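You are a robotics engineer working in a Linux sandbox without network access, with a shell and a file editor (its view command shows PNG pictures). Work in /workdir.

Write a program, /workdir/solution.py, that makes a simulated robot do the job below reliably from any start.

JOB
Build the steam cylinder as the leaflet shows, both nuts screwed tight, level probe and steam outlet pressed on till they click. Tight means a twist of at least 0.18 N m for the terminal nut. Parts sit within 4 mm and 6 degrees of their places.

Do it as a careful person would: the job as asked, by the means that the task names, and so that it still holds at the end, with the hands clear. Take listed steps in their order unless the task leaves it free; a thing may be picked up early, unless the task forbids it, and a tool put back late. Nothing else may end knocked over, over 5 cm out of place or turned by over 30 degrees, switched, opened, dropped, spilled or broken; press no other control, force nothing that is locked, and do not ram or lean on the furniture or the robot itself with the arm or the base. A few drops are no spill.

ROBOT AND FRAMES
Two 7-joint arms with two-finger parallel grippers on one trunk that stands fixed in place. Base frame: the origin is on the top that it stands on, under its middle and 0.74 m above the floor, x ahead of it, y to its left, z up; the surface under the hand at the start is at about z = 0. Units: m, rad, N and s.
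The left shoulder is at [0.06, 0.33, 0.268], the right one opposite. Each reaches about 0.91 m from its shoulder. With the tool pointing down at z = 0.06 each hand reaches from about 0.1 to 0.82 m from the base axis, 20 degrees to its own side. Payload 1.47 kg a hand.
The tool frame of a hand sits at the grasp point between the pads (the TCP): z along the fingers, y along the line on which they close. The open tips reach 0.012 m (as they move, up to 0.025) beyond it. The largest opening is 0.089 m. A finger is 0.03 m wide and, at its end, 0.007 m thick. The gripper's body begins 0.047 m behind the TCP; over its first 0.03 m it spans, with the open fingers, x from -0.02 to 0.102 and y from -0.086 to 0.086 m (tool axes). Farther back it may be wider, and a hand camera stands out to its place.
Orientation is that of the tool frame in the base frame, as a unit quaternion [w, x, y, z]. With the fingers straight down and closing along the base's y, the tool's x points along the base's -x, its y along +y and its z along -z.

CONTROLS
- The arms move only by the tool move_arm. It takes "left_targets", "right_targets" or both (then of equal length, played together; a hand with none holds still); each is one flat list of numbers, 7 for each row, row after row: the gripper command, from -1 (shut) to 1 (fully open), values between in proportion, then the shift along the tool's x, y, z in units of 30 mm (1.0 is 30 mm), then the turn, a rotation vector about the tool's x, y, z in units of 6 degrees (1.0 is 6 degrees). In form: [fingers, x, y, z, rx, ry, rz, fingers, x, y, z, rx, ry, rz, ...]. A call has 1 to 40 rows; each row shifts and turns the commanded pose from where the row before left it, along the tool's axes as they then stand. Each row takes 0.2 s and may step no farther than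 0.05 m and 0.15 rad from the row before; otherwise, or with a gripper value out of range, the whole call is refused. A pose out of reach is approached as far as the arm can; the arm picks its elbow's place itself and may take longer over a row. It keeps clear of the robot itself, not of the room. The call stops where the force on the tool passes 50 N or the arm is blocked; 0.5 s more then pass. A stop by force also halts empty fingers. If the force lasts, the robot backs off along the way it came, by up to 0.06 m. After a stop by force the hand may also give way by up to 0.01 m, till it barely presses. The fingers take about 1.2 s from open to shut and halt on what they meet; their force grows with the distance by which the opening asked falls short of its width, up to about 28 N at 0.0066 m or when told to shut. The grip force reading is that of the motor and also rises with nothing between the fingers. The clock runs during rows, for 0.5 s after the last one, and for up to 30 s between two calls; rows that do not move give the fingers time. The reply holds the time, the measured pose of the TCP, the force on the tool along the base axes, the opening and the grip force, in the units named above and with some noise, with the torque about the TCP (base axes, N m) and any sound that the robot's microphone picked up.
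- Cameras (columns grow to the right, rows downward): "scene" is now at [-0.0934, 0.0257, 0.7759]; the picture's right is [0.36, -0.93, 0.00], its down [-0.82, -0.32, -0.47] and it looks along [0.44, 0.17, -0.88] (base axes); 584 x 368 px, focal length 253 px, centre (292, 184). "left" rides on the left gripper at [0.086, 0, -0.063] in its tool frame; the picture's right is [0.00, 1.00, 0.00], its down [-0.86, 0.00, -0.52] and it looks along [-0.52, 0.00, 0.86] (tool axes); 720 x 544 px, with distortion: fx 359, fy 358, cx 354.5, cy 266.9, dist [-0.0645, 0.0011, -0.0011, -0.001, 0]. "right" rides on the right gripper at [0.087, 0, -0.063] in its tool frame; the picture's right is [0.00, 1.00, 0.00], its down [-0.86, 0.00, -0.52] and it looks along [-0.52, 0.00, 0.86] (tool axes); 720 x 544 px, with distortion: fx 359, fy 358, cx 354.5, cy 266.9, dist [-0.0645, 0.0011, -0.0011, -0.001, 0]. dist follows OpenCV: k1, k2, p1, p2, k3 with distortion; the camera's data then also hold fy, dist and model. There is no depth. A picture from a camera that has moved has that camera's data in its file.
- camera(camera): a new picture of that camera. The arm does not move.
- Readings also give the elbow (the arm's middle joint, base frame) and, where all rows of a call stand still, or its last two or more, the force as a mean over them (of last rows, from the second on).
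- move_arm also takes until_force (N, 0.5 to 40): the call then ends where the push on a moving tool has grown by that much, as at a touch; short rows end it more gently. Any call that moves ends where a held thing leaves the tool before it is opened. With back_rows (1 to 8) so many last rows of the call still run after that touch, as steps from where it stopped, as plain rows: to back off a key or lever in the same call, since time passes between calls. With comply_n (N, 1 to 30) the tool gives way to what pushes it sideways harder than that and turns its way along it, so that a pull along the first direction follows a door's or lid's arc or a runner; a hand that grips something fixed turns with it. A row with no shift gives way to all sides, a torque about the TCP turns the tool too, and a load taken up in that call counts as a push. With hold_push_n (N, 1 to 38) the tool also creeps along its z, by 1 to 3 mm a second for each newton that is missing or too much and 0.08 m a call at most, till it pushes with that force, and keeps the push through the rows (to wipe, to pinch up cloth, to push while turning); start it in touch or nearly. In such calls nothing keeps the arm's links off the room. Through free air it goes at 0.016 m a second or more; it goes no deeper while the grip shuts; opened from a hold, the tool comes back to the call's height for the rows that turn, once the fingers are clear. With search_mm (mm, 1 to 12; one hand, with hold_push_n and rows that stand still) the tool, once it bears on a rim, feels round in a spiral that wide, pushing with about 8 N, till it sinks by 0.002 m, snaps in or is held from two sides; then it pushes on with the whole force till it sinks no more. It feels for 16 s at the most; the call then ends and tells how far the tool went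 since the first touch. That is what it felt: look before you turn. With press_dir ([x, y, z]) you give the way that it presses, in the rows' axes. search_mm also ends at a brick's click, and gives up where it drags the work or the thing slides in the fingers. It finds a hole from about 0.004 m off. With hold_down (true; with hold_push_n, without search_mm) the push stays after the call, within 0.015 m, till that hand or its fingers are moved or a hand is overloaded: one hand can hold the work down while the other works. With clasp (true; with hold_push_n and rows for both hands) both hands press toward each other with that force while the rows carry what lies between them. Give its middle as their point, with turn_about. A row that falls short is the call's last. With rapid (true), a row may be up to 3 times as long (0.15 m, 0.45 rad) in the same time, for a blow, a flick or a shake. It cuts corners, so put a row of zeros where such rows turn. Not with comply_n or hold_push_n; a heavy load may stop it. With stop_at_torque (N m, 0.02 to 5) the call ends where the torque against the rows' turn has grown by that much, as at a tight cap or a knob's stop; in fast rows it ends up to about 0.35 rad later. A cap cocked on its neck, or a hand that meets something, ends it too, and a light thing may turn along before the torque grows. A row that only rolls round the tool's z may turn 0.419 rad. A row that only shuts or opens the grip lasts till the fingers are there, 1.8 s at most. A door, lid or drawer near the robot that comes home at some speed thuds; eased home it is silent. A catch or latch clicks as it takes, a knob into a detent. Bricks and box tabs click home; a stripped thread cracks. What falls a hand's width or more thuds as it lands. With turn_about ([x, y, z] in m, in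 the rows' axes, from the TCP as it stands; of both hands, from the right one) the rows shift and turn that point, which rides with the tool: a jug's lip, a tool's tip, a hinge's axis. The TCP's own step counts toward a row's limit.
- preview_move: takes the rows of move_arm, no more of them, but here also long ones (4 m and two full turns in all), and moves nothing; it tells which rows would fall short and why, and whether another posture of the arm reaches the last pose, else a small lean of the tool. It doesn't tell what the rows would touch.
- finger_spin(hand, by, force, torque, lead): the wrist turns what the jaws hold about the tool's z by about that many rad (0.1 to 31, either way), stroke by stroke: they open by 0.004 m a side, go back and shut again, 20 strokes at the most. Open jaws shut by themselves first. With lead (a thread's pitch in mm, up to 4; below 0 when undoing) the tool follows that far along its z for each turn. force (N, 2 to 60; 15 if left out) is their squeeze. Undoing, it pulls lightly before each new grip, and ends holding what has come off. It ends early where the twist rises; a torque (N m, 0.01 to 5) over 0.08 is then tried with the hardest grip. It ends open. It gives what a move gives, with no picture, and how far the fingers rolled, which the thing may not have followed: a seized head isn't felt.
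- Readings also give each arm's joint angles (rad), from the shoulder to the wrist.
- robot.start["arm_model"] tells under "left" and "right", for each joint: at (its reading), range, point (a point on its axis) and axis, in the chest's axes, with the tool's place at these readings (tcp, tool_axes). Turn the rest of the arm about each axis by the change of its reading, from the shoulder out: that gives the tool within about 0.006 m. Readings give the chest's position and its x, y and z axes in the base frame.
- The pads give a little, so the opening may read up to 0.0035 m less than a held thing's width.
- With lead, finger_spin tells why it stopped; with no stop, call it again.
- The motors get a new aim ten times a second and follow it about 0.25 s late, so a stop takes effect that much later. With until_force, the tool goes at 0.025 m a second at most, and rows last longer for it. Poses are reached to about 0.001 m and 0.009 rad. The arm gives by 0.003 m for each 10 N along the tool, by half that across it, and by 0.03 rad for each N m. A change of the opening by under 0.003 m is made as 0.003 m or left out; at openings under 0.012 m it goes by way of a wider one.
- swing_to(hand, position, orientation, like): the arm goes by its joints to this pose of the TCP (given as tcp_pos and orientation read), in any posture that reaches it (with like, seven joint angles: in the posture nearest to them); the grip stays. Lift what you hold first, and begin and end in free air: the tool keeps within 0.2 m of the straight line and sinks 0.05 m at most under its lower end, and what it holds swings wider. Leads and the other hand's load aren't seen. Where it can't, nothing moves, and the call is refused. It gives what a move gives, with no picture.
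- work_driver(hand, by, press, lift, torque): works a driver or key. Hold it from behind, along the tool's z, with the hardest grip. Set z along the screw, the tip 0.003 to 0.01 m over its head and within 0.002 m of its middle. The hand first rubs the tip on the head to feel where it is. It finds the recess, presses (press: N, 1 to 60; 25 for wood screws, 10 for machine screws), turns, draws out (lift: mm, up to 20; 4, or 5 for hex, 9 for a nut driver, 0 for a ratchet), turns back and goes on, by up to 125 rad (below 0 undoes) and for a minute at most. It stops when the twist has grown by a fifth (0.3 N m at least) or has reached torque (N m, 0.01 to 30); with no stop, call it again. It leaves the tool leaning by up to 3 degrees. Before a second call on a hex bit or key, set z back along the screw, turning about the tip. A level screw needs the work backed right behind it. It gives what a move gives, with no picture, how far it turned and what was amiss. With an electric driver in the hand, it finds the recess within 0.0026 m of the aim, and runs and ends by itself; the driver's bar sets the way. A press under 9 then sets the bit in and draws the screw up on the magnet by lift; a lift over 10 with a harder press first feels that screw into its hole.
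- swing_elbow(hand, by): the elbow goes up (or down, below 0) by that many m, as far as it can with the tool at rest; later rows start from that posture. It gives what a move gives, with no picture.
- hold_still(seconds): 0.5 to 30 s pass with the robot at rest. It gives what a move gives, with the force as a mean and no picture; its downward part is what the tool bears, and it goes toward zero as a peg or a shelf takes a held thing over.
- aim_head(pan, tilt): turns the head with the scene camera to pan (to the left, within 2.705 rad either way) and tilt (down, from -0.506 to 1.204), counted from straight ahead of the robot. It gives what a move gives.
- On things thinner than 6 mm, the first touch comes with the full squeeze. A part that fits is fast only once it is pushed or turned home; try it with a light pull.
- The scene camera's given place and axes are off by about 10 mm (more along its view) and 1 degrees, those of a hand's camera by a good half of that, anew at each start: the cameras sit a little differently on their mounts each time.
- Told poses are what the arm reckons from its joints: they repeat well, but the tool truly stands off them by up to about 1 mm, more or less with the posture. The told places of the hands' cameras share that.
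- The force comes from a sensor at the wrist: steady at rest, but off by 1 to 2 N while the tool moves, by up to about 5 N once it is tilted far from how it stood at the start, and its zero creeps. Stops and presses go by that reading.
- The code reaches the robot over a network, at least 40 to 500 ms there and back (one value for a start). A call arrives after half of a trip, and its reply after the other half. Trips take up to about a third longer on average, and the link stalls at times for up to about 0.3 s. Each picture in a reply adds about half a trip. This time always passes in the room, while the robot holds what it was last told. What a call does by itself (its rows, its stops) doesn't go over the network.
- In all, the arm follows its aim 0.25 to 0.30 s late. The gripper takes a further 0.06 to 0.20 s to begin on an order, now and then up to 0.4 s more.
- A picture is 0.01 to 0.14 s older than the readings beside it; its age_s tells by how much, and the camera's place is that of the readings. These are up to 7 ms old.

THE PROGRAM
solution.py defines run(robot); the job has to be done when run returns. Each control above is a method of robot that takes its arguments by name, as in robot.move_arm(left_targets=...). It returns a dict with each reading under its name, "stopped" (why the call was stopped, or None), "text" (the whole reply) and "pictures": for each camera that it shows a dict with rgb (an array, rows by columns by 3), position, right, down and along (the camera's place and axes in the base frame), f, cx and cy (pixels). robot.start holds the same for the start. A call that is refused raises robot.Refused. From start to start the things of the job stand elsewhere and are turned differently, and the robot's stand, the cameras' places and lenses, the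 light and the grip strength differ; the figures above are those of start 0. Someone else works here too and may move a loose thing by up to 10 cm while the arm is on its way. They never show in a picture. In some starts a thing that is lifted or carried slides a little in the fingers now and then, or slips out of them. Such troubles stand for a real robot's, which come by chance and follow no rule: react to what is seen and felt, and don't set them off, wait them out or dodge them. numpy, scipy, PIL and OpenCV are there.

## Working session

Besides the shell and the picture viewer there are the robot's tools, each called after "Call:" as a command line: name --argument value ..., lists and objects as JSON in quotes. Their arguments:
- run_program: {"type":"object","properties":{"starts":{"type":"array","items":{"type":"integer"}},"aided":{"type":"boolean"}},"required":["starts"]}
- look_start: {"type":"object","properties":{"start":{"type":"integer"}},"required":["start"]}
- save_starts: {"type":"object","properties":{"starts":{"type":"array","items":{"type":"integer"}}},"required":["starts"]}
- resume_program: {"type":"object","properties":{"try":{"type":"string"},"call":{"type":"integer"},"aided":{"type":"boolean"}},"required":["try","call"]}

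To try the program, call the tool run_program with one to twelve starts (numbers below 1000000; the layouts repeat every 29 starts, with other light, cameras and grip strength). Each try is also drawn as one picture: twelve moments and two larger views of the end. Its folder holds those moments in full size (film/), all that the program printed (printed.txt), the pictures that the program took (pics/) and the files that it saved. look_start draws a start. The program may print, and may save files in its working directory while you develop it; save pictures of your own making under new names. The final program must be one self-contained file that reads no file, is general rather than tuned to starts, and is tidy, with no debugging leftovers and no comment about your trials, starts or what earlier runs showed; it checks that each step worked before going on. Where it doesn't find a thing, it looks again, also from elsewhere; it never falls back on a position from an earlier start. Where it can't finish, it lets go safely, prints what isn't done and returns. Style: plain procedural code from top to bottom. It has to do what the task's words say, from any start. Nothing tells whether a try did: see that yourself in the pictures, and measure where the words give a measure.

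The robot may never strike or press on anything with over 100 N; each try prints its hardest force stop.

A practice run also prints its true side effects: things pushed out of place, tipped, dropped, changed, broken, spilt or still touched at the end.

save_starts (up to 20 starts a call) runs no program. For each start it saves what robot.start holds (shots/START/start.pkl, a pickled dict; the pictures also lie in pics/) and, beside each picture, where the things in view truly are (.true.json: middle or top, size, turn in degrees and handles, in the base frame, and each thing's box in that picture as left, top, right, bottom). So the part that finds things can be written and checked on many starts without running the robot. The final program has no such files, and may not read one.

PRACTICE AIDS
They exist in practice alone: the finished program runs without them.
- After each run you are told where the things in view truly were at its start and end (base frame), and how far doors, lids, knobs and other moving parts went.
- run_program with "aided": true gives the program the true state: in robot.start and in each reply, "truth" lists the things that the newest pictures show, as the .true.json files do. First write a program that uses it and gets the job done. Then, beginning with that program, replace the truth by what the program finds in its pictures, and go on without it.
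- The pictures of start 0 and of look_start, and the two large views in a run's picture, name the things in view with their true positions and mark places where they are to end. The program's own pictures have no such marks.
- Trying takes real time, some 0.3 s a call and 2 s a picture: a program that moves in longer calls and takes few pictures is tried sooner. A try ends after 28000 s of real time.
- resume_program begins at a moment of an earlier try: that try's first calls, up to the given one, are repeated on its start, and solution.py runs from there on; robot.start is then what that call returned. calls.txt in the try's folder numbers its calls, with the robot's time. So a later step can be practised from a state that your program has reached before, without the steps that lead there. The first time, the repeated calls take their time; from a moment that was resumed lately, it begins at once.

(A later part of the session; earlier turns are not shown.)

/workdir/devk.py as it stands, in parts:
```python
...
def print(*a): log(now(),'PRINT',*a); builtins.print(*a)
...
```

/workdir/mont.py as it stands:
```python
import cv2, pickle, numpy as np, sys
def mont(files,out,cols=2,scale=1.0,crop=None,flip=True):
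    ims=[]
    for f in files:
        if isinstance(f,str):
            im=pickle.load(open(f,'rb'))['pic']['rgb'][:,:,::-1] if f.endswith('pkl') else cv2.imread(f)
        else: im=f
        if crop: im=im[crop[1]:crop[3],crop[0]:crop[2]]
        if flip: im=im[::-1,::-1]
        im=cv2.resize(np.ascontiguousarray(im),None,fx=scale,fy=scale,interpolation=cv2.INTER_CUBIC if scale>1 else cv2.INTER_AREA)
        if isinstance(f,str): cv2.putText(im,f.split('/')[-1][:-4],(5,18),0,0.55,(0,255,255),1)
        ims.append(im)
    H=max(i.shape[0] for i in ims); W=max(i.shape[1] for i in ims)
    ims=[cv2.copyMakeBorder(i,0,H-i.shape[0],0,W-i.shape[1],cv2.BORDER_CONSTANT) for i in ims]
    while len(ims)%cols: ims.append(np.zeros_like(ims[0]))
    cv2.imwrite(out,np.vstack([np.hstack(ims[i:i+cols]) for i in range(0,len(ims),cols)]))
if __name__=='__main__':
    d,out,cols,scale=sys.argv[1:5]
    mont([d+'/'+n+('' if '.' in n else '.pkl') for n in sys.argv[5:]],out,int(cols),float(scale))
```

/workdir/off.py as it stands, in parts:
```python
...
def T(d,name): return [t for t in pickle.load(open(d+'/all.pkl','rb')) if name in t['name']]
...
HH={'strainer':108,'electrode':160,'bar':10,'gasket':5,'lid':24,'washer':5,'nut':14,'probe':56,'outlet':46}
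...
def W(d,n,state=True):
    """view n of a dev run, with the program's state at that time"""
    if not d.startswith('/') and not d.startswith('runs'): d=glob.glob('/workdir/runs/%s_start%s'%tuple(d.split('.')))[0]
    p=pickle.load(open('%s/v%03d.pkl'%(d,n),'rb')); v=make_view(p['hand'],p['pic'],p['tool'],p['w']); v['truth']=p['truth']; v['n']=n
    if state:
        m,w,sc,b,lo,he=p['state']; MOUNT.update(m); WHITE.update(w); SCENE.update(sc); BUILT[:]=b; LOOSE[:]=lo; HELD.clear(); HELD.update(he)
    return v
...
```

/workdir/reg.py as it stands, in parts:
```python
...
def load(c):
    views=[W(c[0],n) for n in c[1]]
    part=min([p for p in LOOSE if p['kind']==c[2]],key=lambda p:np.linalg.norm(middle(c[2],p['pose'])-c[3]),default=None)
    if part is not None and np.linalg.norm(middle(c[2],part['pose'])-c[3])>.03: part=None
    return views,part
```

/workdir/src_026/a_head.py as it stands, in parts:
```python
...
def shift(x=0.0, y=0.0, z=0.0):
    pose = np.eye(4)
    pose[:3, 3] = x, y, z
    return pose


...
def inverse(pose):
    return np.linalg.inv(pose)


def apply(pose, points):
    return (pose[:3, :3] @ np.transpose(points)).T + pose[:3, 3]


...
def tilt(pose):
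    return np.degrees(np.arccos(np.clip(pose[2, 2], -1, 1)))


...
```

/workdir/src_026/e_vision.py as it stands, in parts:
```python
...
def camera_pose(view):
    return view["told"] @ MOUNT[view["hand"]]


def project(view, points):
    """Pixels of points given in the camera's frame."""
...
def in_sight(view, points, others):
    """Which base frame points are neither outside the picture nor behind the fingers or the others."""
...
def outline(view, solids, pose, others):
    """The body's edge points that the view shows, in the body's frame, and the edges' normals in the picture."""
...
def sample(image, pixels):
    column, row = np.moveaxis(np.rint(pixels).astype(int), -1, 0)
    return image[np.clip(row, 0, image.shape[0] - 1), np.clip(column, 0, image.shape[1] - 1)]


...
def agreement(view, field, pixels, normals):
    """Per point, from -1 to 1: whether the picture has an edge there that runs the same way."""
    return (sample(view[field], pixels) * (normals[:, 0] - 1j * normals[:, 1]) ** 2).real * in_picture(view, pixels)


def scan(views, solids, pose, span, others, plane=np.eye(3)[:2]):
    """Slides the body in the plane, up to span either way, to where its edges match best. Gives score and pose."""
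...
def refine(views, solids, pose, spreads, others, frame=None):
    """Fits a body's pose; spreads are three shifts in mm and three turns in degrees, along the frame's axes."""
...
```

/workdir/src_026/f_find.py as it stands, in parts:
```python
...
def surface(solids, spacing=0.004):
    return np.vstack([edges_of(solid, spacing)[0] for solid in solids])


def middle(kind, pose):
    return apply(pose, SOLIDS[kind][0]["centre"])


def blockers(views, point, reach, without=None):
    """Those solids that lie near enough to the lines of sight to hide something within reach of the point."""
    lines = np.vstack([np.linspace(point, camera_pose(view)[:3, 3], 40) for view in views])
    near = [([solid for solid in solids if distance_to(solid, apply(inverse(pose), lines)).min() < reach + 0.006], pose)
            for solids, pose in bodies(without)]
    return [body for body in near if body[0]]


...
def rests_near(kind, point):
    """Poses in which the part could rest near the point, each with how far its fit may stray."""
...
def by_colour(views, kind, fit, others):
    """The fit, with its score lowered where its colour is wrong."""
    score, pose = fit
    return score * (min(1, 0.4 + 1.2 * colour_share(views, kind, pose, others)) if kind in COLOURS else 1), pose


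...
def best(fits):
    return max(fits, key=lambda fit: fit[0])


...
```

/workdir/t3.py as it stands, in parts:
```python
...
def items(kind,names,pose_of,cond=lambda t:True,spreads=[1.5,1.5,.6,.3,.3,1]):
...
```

View /workdir/o.png

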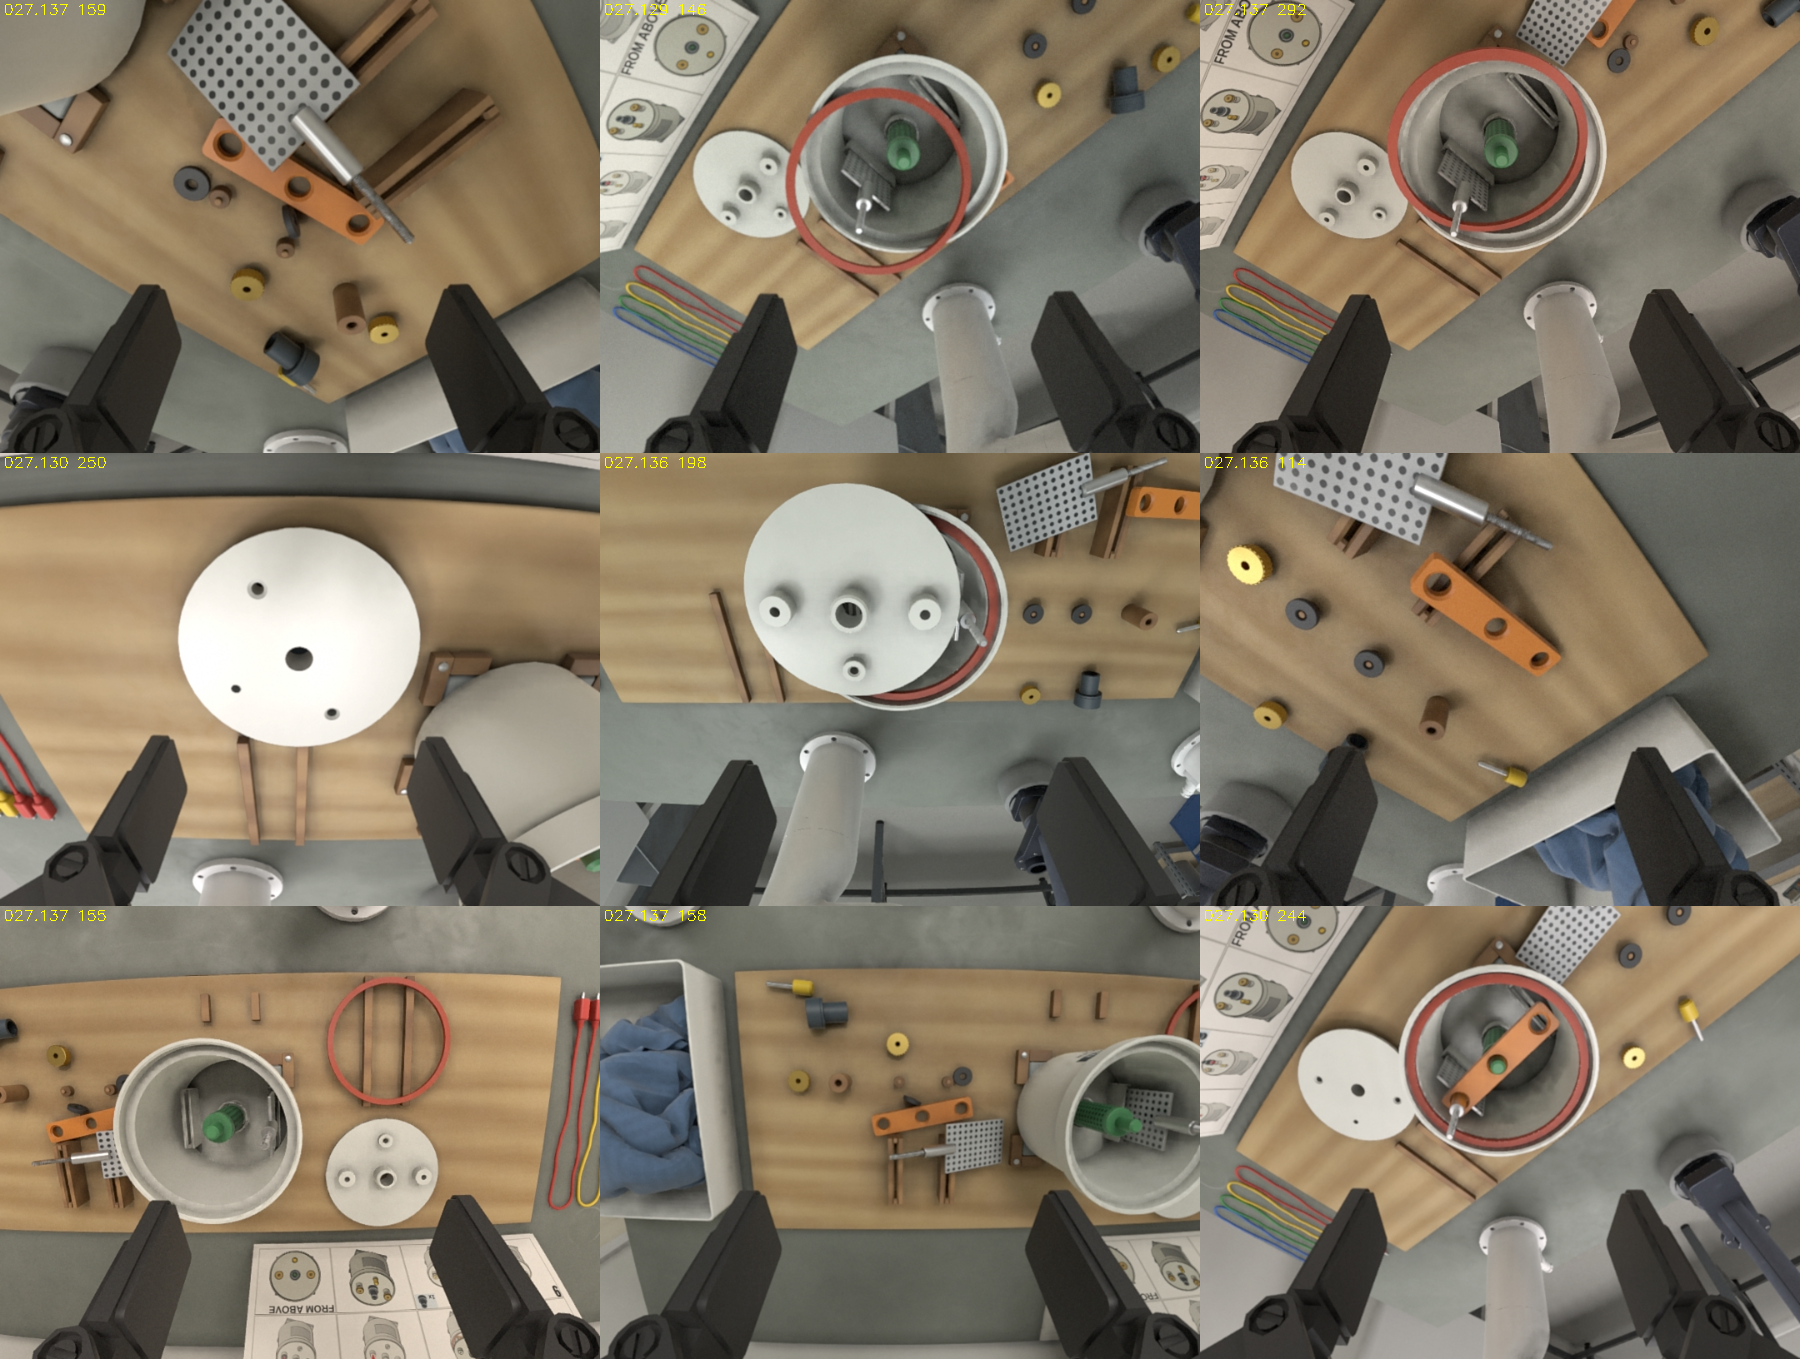

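```bash
cd /workdir; cat > t36.py <<'E'
# collects pairs of views that show parts in odd poses
from off import *
KN={'strainer':'strainer','electrode':'electrode','bar':'bar','gasket':'gasket','lid':'lid','washer':'washer','nut':'nut','probe':'probe','outlet':'outlet'}
out={}
for d in sorted(glob.glob('runs/02[3-7]_start*')):
    prev=None
    for f in sorted(glob.glob(d+'/v[0-9]*.pkl')):
        p=pickle.load(open(f,'rb')); n=int(f[-7:-4])
        if p['state'][5] or not p['truth'] or len(p['state'][1])<2: prev=None; continue
        cur={}
        v=dict(lens=p['pic']); told=shift(*p['pic']['position']); told[:3,:3]=np.array([p['pic'][k] for k in('right','down','along')]).T
        sh=p['state'][2]['shell'][:3,3]
        for t in p['truth']:
            k=next((k for k in HH if k in t['name'] and 'holder' not in t['name'] and 'rest' not in t['name']),None)
            if not k or 'tilt' not in t: continue
            c=np.array(t['centre']); r=np.linalg.norm(c[:2]-sh[:2])
            lv=[x[0] for x in RESTS[k][0]]+[0]
            odd=min(abs(t['tilt']-x) for x in lv+([180] if k in('bar','washer','gasket') else []))>6 or (k in('lid','gasket','bar') and .01<r<.09)
            if not odd or (r<.07 and c[2]<.125): continue
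            q=apply(inverse(told),c); u=project(v,q)
            if q[2]>.05 and 60<u[0]<660 and 40<u[1]<400: cur[k,tuple(np.round(c,2)),round(t['tilt']/6)]=(np.linalg.norm(q),t)
        if prev:
            for key in cur:
                if key in prev and np.linalg.norm(prevpos-told[:3,3])>.04: out.setdefault((d,)+key,[]).append((max(cur[key][0],prev[key][0]),n-1,n,cur[key][1]))
        prev=cur; prevpos=told[:3,3]
C=[]
for key,l in out.items():
    l.sort(key=lambda x:x[0]); 
    if l[0][0]<.36:
        print(key[0][5:],key[1],l[0][3]['centre'],l[0][3]['tilt'],[(round(a,2),b) for a,b,c,_ in l[:3]])
        C+=[(key[0],key[1],b,c,t) for a,b,c,t in l[:2] if a<.36]
pickle.dump(C,open('odd.pkl','wb')); print(len(C))
E
time python3 t36.py
```

```text
023_start103 probe [0.181, -0.085, 0.014] 104 [(np.float64(0.28), 61), (np.float64(0.3), 55), (np.float64(0.42), 27)]
023_start103 probe [0.18, -0.086, 0.014] 103 [(np.float64(0.2), 90), (np.float64(0.2), 89), (np.float64(0.49), 87)]
023_start106 nut [0.177, 0.236, 0.012] 57 [(np.float64(0.28), 77), (np.float64(0.28), 76), (np.float64(0.28), 33)]
023_start112 nut [0.176, -0.115, 0.013] 68 [(np.float64(0.19), 75), (np.float64(0.2), 84), (np.float64(0.2), 83)]
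023_start92 outlet [0.178, -0.141, 0.021] 77 [(np.float64(0.2), 99), (np.float64(0.2), 100), (np.float64(0.23), 69)]
023_start98 nut [0.177, -0.272, 0.012] 58 [(np.float64(0.2), 156), (np.float64(0.2), 145), (np.float64(0.27), 95)]
026_start124 outlet [0.188, 0.043, 0.026] 108 [(np.float64(0.2), 86), (np.float64(0.21), 97), (np.float64(0.21), 98)]
026_start133 gasket [0.356, 0.112, 0.152] 0 [(np.float64(0.2), 52), (np.float64(0.2), 53), (np.float64(0.25), 46)]
027_start129 gasket [0.356, 0.2, 0.151] 20 [(np.float64(0.24), 160), (np.float64(0.24), 176), (np.float64(0.24), 192)]
027_start130 electrode [0.389, -0.073, 0.047] 69 [(np.float64(0.17), 352), (np.float64(0.17), 339), (np.float64(0.17), 366)]
027_start130 lid [0.435, 0.249, 0.024] 180 [(np.float64(0.19), 285), (np.float64(0.19), 259), (np.float64(0.19), 316)]
027_start131 outlet [0.179, -0.157, 0.022] 127 [(np.float64(0.21), 360), (np.float64(0.21), 361), (np.float64(0.21), 88)]
027_start131 electrode [0.564, -0.017, 0.031] 108 [(np.float64(0.19), 173), (np.float64(0.32), 147), (np.float64(0.32), 116)]
027_start131 bar [0.265, -0.06, 0.03] 12 [(np.float64(0.19), 167), (np.float64(0.2), 176), (np.float64(0.2), 175)]
027_start134 nut [0.337, 0.061, 0.021] 17 [(np.float64(0.21), 355), (np.float64(0.21), 351), (np.float64(0.21), 352)]
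027_start134 bar [0.405, 0.055, 0.036] 20 [(np.float64(0.22), 227), (np.float64(0.22), 249), (np.float64(0.22), 250)]
027_start134 nut [0.339, 0.062, 0.021] 24 [(np.float64(0.23), 403), (np.float64(0.23), 404), (np.float64(0.23), 389)]
027_start134 outlet [0.358, 0.167, 0.145] 17 [(np.float64(0.23), 725), (np.float64(0.23), 745), (np.float64(0.25), 715)]
027_start136 bar [0.419, -0.036, 0.036] 17 [(np.float64(0.22), 128), (np.float64(0.22), 108), (np.float64(0.22), 165)]
027_start136 bar [0.441, -0.056, 0.032] 14 [(np.float64(0.23), 406), (np.float64(0.23), 428), (np.float64(0.23), 426)]
027_start136 lid [0.371, 0.26, 0.161] 0 [(np.float64(0.21), 318), (np.float64(0.22), 273), (np.float64(0.22), 259)]
027_start136 nut [0.357, 0.282, 0.168] 27 [(np.float64(0.22), 357), (np.float64(0.22), 358), (np.float64(0.22), 359)]
027_start136 bar [0.441, -0.054, 0.033] 14 [(np.float64(0.23), 437), (np.float64(0.23), 438), (np.float64(0.23), 439)]
027_start136 nut [0.357, 0.282, 0.168] 20 [(np.float64(0.25), 467), (np.float64(0.25), 468), (np.float64(0.29), 469)]
027_start136 lid [0.373, 0.268, 0.161] 0 [(np.float64(0.23), 487), (np.float64(0.23), 488), (np.float64(0.25), 481)]
027_start137 electrode [0.399, 0.032, 0.084] 25 [(np.float64(0.23), 42), (np.float64(0.23), 60), (np.float64(0.24), 59)]
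027_start137 electrode [0.398, 0.022, 0.045] 66 [(np.float64(0.18), 188), (np.float64(0.18), 189), (np.float64(0.18), 225)]
027_start137 washer [0.343, -0.024, 0.023] 90 [(np.float64(0.19), 258), (np.float64(0.2), 226), (np.float64(0.2), 189)]
027_start137 electrode [0.399, 0.022, 0.046] 66 [(np.float64(0.17), 582), (np.float64(0.17), 657), (np.float64(0.17), 809)]
027_start137 gasket [0.367, 0.179, 0.149] 14 [(np.float64(0.19), 371), (np.float64(0.2), 362), (np.float64(0.21), 381)]
027_start137 lid [0.417, 0.338, 0.024] 180 [(np.float64(0.2), 440), (np.float64(0.2), 479), (np.float64(0.2), 523)]
027_start137 gasket [0.37, 0.176, 0.149] 16 [(np.float64(0.19), 889), (np.float64(0.19), 888), (np.float64(0.2), 904)]
64
real	0m11.244s
user	0m2.362s
sys	0m2.978s
```

```bash
cd /workdir; cp -r src src_027; cat > t37.py <<'E'
from off import *
C=pickle.load(open('odd.pkl','rb'))
def wide(v,s):
    k='w%g'%s
    if k not in v:
        f=v['soft']; v[k]=cv2.GaussianBlur(f.real,(0,0),s)+1j*cv2.GaussianBlur(f.imag,(0,0),s)
    return k
def cmask(v,kind):
    k='c'+kind
    if k not in v:
        r,g,b=np.moveaxis(np.log((v['image']+1)/WHITE[v['hand']]),-1,0); val=np.stack([r-g,b-g,g],-1)[:,:,None]; R=np.array(COLOURS[kind])
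        v[k]=((val>R[...,0])&(val<R[...,1])).all(3).any(2).astype(np.float32)
    return v[k]
P=dict(n=1000,it=12,el=25,lam=.5,sp=12,ang=14,blur=0)
def shaken(views,kind,pose,others,rng):
    solids=SOLIDS[kind]; cov=np.diag(np.r_[[P['sp']/1000]*3,[np.radians(P['ang'])]*3]**2)
    core=dict(solids[0]); core['size']=np.maximum(core['size']-.003,.001)
    if core['round'] and core['hole']: core['hole']+=.003
    core=surface([core]); core=core[::1+len(core)//80]
    for it in range(P['it']):
        vals=rng.multivariate_normal(np.zeros(6),cov,P['n']); vals[0]=0
        c=shift(*middle(kind,pose)); ch=np.tile(np.eye(4),(P['n'],1,1)); ch[:,:3,:3]=Rotation.from_rotvec(vals[:,3:]).as_matrix(); ch[:,:3,3]=vals[:,:3]
        poses=c@ch@inverse(c)@pose; tot=0; cnt=5; col=0; cc=1
        for v in views:
            pts,nor=outline(v,solids,pose,others); keep=slice(None,None,1+len(pts)//120); M=inverse(camera_pose(v))@poses
            tot=tot+agreement(v,wide(v,P['blur']) if P['blur'] and it<P['it']/2 else 'soft',project(v,pts[keep]@M[:,:3,:3].transpose(0,2,1)+M[:,None,:3,3]),nor[keep]).sum(1); cnt+=len(pts[keep])
            if kind in COLOURS and P['lam']:
                q=core[in_sight(v,apply(pose,core),others)]
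                col=col+sample(cmask(v,kind),project(v,q@M[:,:3,:3].transpose(0,2,1)+M[:,None,:3,3])).sum(1); cc+=len(q)
        o=np.argsort(-(tot/cnt+P['lam']*col/cc))[:P['el']]
        pose=poses[o[0]]; d=vals[o]-vals[o[0]]; cov=.3*cov*.5+.7*d.T@d/len(d)
    return pose
def search(views,kind,point,span,rng):
    size=np.linalg.norm(surface(SOLIDS[kind])-SOLIDS[kind][0]['centre'],axis=1).max()
    others=blockers(views,point,span+size,None); solids=SOLIDS[kind]
    rough=sorted((scan(views,solids,p,span,others) for p,_ in rests_near(kind,point)),key=lambda f:-f[0])
    likely=sorted((by_colour(views,kind,f,others) for f in rough[:24]),key=lambda f:-f[0])
    fits=[by_colour(views,kind,refine(views,solids,shaken(views,kind,likely[i%len(likely)][1],others,rng),TIPPED,others),others) for i in range(6)]
    return fits
if __name__=='__main__':
  for a in sys.argv[1:]: k,x=a.split('='); P[k]=eval(x)
  ok=ok0=0; res=[]; t0=time.time()
  for d,k,a,b,t in C:
    if k=='electrode' or t['tilt']==180: continue
    views=[W(d,a),W(d,b)]; rng=np.random.default_rng(a); c=np.array(t['centre'])
    LOOSE[:]=[p for p in LOOSE if not(p['kind']==k and np.linalg.norm(middle(k,p['pose'])-c)<.05)]
    pt=c+np.r_[rng.normal(size=2)*{'lid':.015,'gasket':.01}.get(k,.004),0]
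    good=lambda p:np.linalg.norm(apply(p,[0,0,HH[k]/2000])-c)<.0035 and min(abs(tilt(p)-t['tilt']),abs(180-tilt(p)-t['tilt']) if k in('washer','bar','gasket') else 99)<6
    fits=search(views,k,pt,.014,rng); s,p=best(fits); ok+=good(p)
    print(d[5:8]+d[14:],a,k,t['tilt'],'%.2f'%s,'OK' if good(p) else 'BAD',sum(good(f[1]) for f in fits))
  print(P,ok,'%.0f s'%(time.time()-t0))
E
OMP_NUM_THREADS=1 python3 t37.py > a.txt & OMP_NUM_THREADS=1 python3 t37.py blur=3 > b.txt; wait; paste a.txt b.txt | awk '{print $1,$2,$3,$4,$5,$6,$7,"|",$12,$13,$14}' | column -c 200; tail -qn1 a.txt b.txt
```

```text
{'n': 1000, 'it': 12, 'el': 25, 'lam': 0.5, 'sp': 12, 'ang': 14, 'blur': 0} 43 107 s
{'n': 1000, 'it': 12, 'el': 25, 'lam': 0.5, 'sp': 12, 'ang': 14, 'blur': 3} 41 107 sbash: column: command not found
```

```bash
cd /workdir; paste a.txt b.txt | awk '{printf "%s %s %s %s %s %s %s | %s %s %s%s", $1,$2,$3,$4,$5,$6,$7,$12,$13,$14,(NR%2?"      ":"\n")}'
```

```text
023103 61 probe 104 0.40 OK 4 | 0.40 OK 4      023103 55 probe 104 0.46 OK 1 | 0.45 OK 2
023103 90 probe 103 0.48 BAD 2 | 0.47 BAD 3      023103 89 probe 103 0.43 OK 5 | 0.43 BAD 5
023106 77 nut 57 0.47 OK 4 | 0.48 OK 4      023106 76 nut 57 0.51 OK 1 | 0.51 OK 1
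023112 75 nut 68 0.50 OK 2 | 0.51 OK 3      023112 84 nut 67 0.54 OK 2 | 0.54 OK 2
02392 99 outlet 77 0.55 OK 4 | 0.55 OK 4      02392 100 outlet 77 0.49 OK 4 | 0.49 OK 4
02398 156 nut 58 0.53 OK 1 | 0.53 OK 1      02398 145 nut 59 0.53 OK 2 | 0.52 OK 2
026124 86 outlet 108 0.44 OK 6 | 0.43 OK 6      026124 97 outlet 108 0.53 OK 6 | 0.53 OK 6
026133 52 gasket 0 0.75 OK 6 | 0.75 OK 6      026133 53 gasket 0 0.70 OK 6 | 0.70 OK 5
027129 160 gasket 20 0.65 OK 6 | 0.65 OK 6      027129 176 gasket 20 0.65 OK 6 | 0.65 OK 6
027131 360 outlet 127 0.44 OK 4 | 0.44 OK 2      027131 361 outlet 127 0.35 BAD 0 | 0.28 BAD 0
027131 167 bar 12 0.69 OK 6 | 0.69 OK 6      027131 176 bar 12 0.61 OK 6 | 0.61 OK 6
027134 355 nut 17 0.30 BAD 0 | 0.21 BAD 0      027134 351 nut 17 0.26 OK 1 | 0.34 OK 1
027134 227 bar 20 0.63 OK 6 | 0.63 OK 6      027134 249 bar 20 0.63 OK 6 | 0.63 OK 6
027134 403 nut 24 0.28 OK 1 | 0.29 BAD 0      027134 404 nut 24 0.26 BAD 0 | 0.30 BAD 0
027134 725 outlet 17 0.24 OK 1 | 0.24 OK 1      027134 745 outlet 17 0.24 OK 2 | 0.24 OK 2
027136 128 bar 17 0.61 OK 6 | 0.61 OK 6      027136 108 bar 17 0.64 OK 6 | 0.64 OK 6
027136 406 bar 14 0.68 OK 6 | 0.68 OK 6      027136 428 bar 14 0.69 OK 5 | 0.69 OK 4
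027136 318 lid 0 0.54 OK 6 | 0.54 OK 6      027136 273 lid 0 0.62 OK 6 | 0.62 OK 6
027136 357 nut 27 0.64 OK 2 | 0.64 OK 1      027136 358 nut 27 0.65 OK 3 | 0.65 OK 2
027136 437 bar 14 0.68 OK 6 | 0.68 OK 6      027136 438 bar 14 0.65 OK 6 | 0.65 OK 6
027136 467 nut 20 0.53 BAD 0 | 0.52 BAD 0      027136 468 nut 20 0.59 BAD 1 | 0.61 OK 1
027136 487 lid 0 0.51 OK 6 | 0.51 OK 6      027136 488 lid 0 0.51 OK 6 | 0.51 OK 6
027137 258 washer 90 0.43 OK 1 | 0.22 BAD 0      027137 226 washer 90 0.18 BAD 0 | 0.19 BAD 0
027137 371 gasket 14 0.68 OK 6 | 0.68 OK 6      027137 362 gasket 14 0.71 OK 6 | 0.71 OK 6
027137 889 gasket 16 0.68 OK 6 | 0.68 OK 6      027137 888 gasket 16 0.67 OK 4 | 0.67 OK 3
{'n': 1000, 'it': 12, 'el': 25, 'lam': | 14, 'blur': 0}      
```

```bash
cd /workdir; cat > t38.py <<'E'
import glob,re,collections,numpy as np
S=collections.defaultdict(list)
for d in sorted(glob.glob('runs/02[3-9]_start*')):
    try: L=open(d+'/log.txt').read().split('\n')
    except: continue
    for l in L:
        m=re.search(r'grip v(\d+) ([\d.]+) d (\[.*?\]) (\[.*?\]) w \S+ (\w+) (\[.*?\]) t(\S+) .*ERR (\[.*?\]) true t(\d+) y(\S+) PRIOR +(\[.*?\])',l)
        if m:
            e,p=np.array(eval(m.group(8))),np.array(eval(m.group(11)))
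            S[m.group(5)].append((float(m.group(2)),round(np.linalg.norm(e[:2]),1),round(np.linalg.norm(p[:2]),1),float(e[2]),d[5:8]+'.'+d.split('start')[1],m.group(1)))
for k in sorted(S):
    a=sorted(S[k]); A=np.array([x[:4] for x in a]); print(k,len(a),'score',np.percentile(A[:,0],[0,10,50,100]).round(2),'err',np.percentile(A[:,1],[50,90,100]).round(1),'prior',np.percentile(A[:,2],[50,90,100]).round(1))
    print('    low',[tuple(map(lambda y:float(y) if not isinstance(y,str) else y,x)) for x in a[:4]])
E
python3 t38.py
```

```text
bar 37 score [0.15 0.25 0.36 0.52] err [1.5 2.7 4. ] prior [1.3 2.7 4.6]
    low [(0.15, 4.0, 4.6, 22.3, '027.134', '252'), (0.24, 2.1, 2.2, -1.3, '026.142', '36'), (0.24, 2.6, 2.8, 2.2, '026.124', '36'), (0.25, 1.1, 1.4, -1.7, '027.136', '98')]
electrode 41 score [0.22 0.33 0.41 0.53] err [1.4 2.2 2.6] prior [1.  1.6 2.6]
    low [(0.22, 1.8, 0.3, -1.3, '027.136', '56'), (0.3, 1.3, 1.1, 1.3, '027.131', '72'), (0.3, 2.5, 2.6, 16.5, '023.91', '24'), (0.32, 1.0, 0.6, -0.5, '023.106', '24')]
gasket 21 score [0.23 0.63 0.7  0.76] err [0.9 2.2 4.3] prior [1.  1.6 4.8]
    low [(0.23, 4.3, 4.8, -2.1, '027.131', '195'), (0.48, 0.3, 1.0, -0.8, '027.131', '207'), (0.63, 1.5, 0.7, 0.6, '026.133', '55'), (0.67, 0.4, 0.6, 0.7, '023.97', '46')]
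lid 35 score [0.19 0.23 0.34 0.45] err [1.1 1.7 2.1] prior [0.9 1.5 2.1]
    low [(0.19, 0.4, 0.5, 0.5, '027.129', '244'), (0.22, 0.7, 0.6, 0.2, '027.129', '243'), (0.23, 1.4, 0.1, 0.4, '023.114', '52'), (0.23, 1.5, 0.7, 0.5, '023.97', '52')]
nut 61 score [0.19 0.31 0.46 0.63] err [1.4 2.8 5.9] prior [0.9 2.3 5.2]
    low [(0.19, 2.6, 2.4, 1.5, '023.98', '158'), (0.26, 2.4, 2.2, -0.7, '023.88', '131'), (0.27, 0.8, 0.7, -3.4, '027.134', '587'), (0.27, 2.1, 2.4, -1.5, '023.98', '173')]
outlet 35 score [0.25 0.27 0.39 0.55] err [1.4 2.3 2.9] prior [1.1 1.7 2.4]
    low [(0.25, 0.8, 0.9, 0.4, '027.129', '667'), (0.25, 1.5, 1.6, 0.1, '027.134', '708'), (0.25, 2.2, 2.0, 0.4, '026.142', '100'), (0.26, 1.1, 1.0, 0.3, '026.144', '116')]
probe 39 score [0.26 0.33 0.38 0.49] err [1.6 2.5 4.1] prior [0.7 1.8 3.3]
    low [(0.26, 2.5, 2.1, 0.2, '026.144', '104'), (0.28, 0.9, 0.2, 0.9, '026.144', '108'), (0.32, 1.5, 0.8, 1.5, '027.130', '622'), (0.33, 0.9, 0.9, -0.6, '027.130', '626')]
strainer 26 score [0.29 0.32 0.39 0.52] err [1.4 1.9 2.1] prior [1.  1.5 2.2]
    low [(0.29, 1.3, 1.0, 1.4, '023.114', '18'), (0.31, 1.8, 0.7, -1.1, '023.94', '28'), (0.32, 0.6, 0.5, 0.6, '027.134', '37'), (0.32, 0.9, 0.7, -0.2, '027.137', '29')]
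washer 41 score [0.2  0.28 0.35 0.49] err [1.6 2.5 2.9] prior [1.2 2.  2.8]
    low [(0.2, 0.9, 0.9, -4.3, '027.129', '294'), (0.24, 1.1, 0.8, -3.1, '023.106', '64'), (0.26, 1.9, 1.1, -3.8, '023.98', '118'), (0.27, 0.9, 0.6, 0.3, '023.98', '132')]
```

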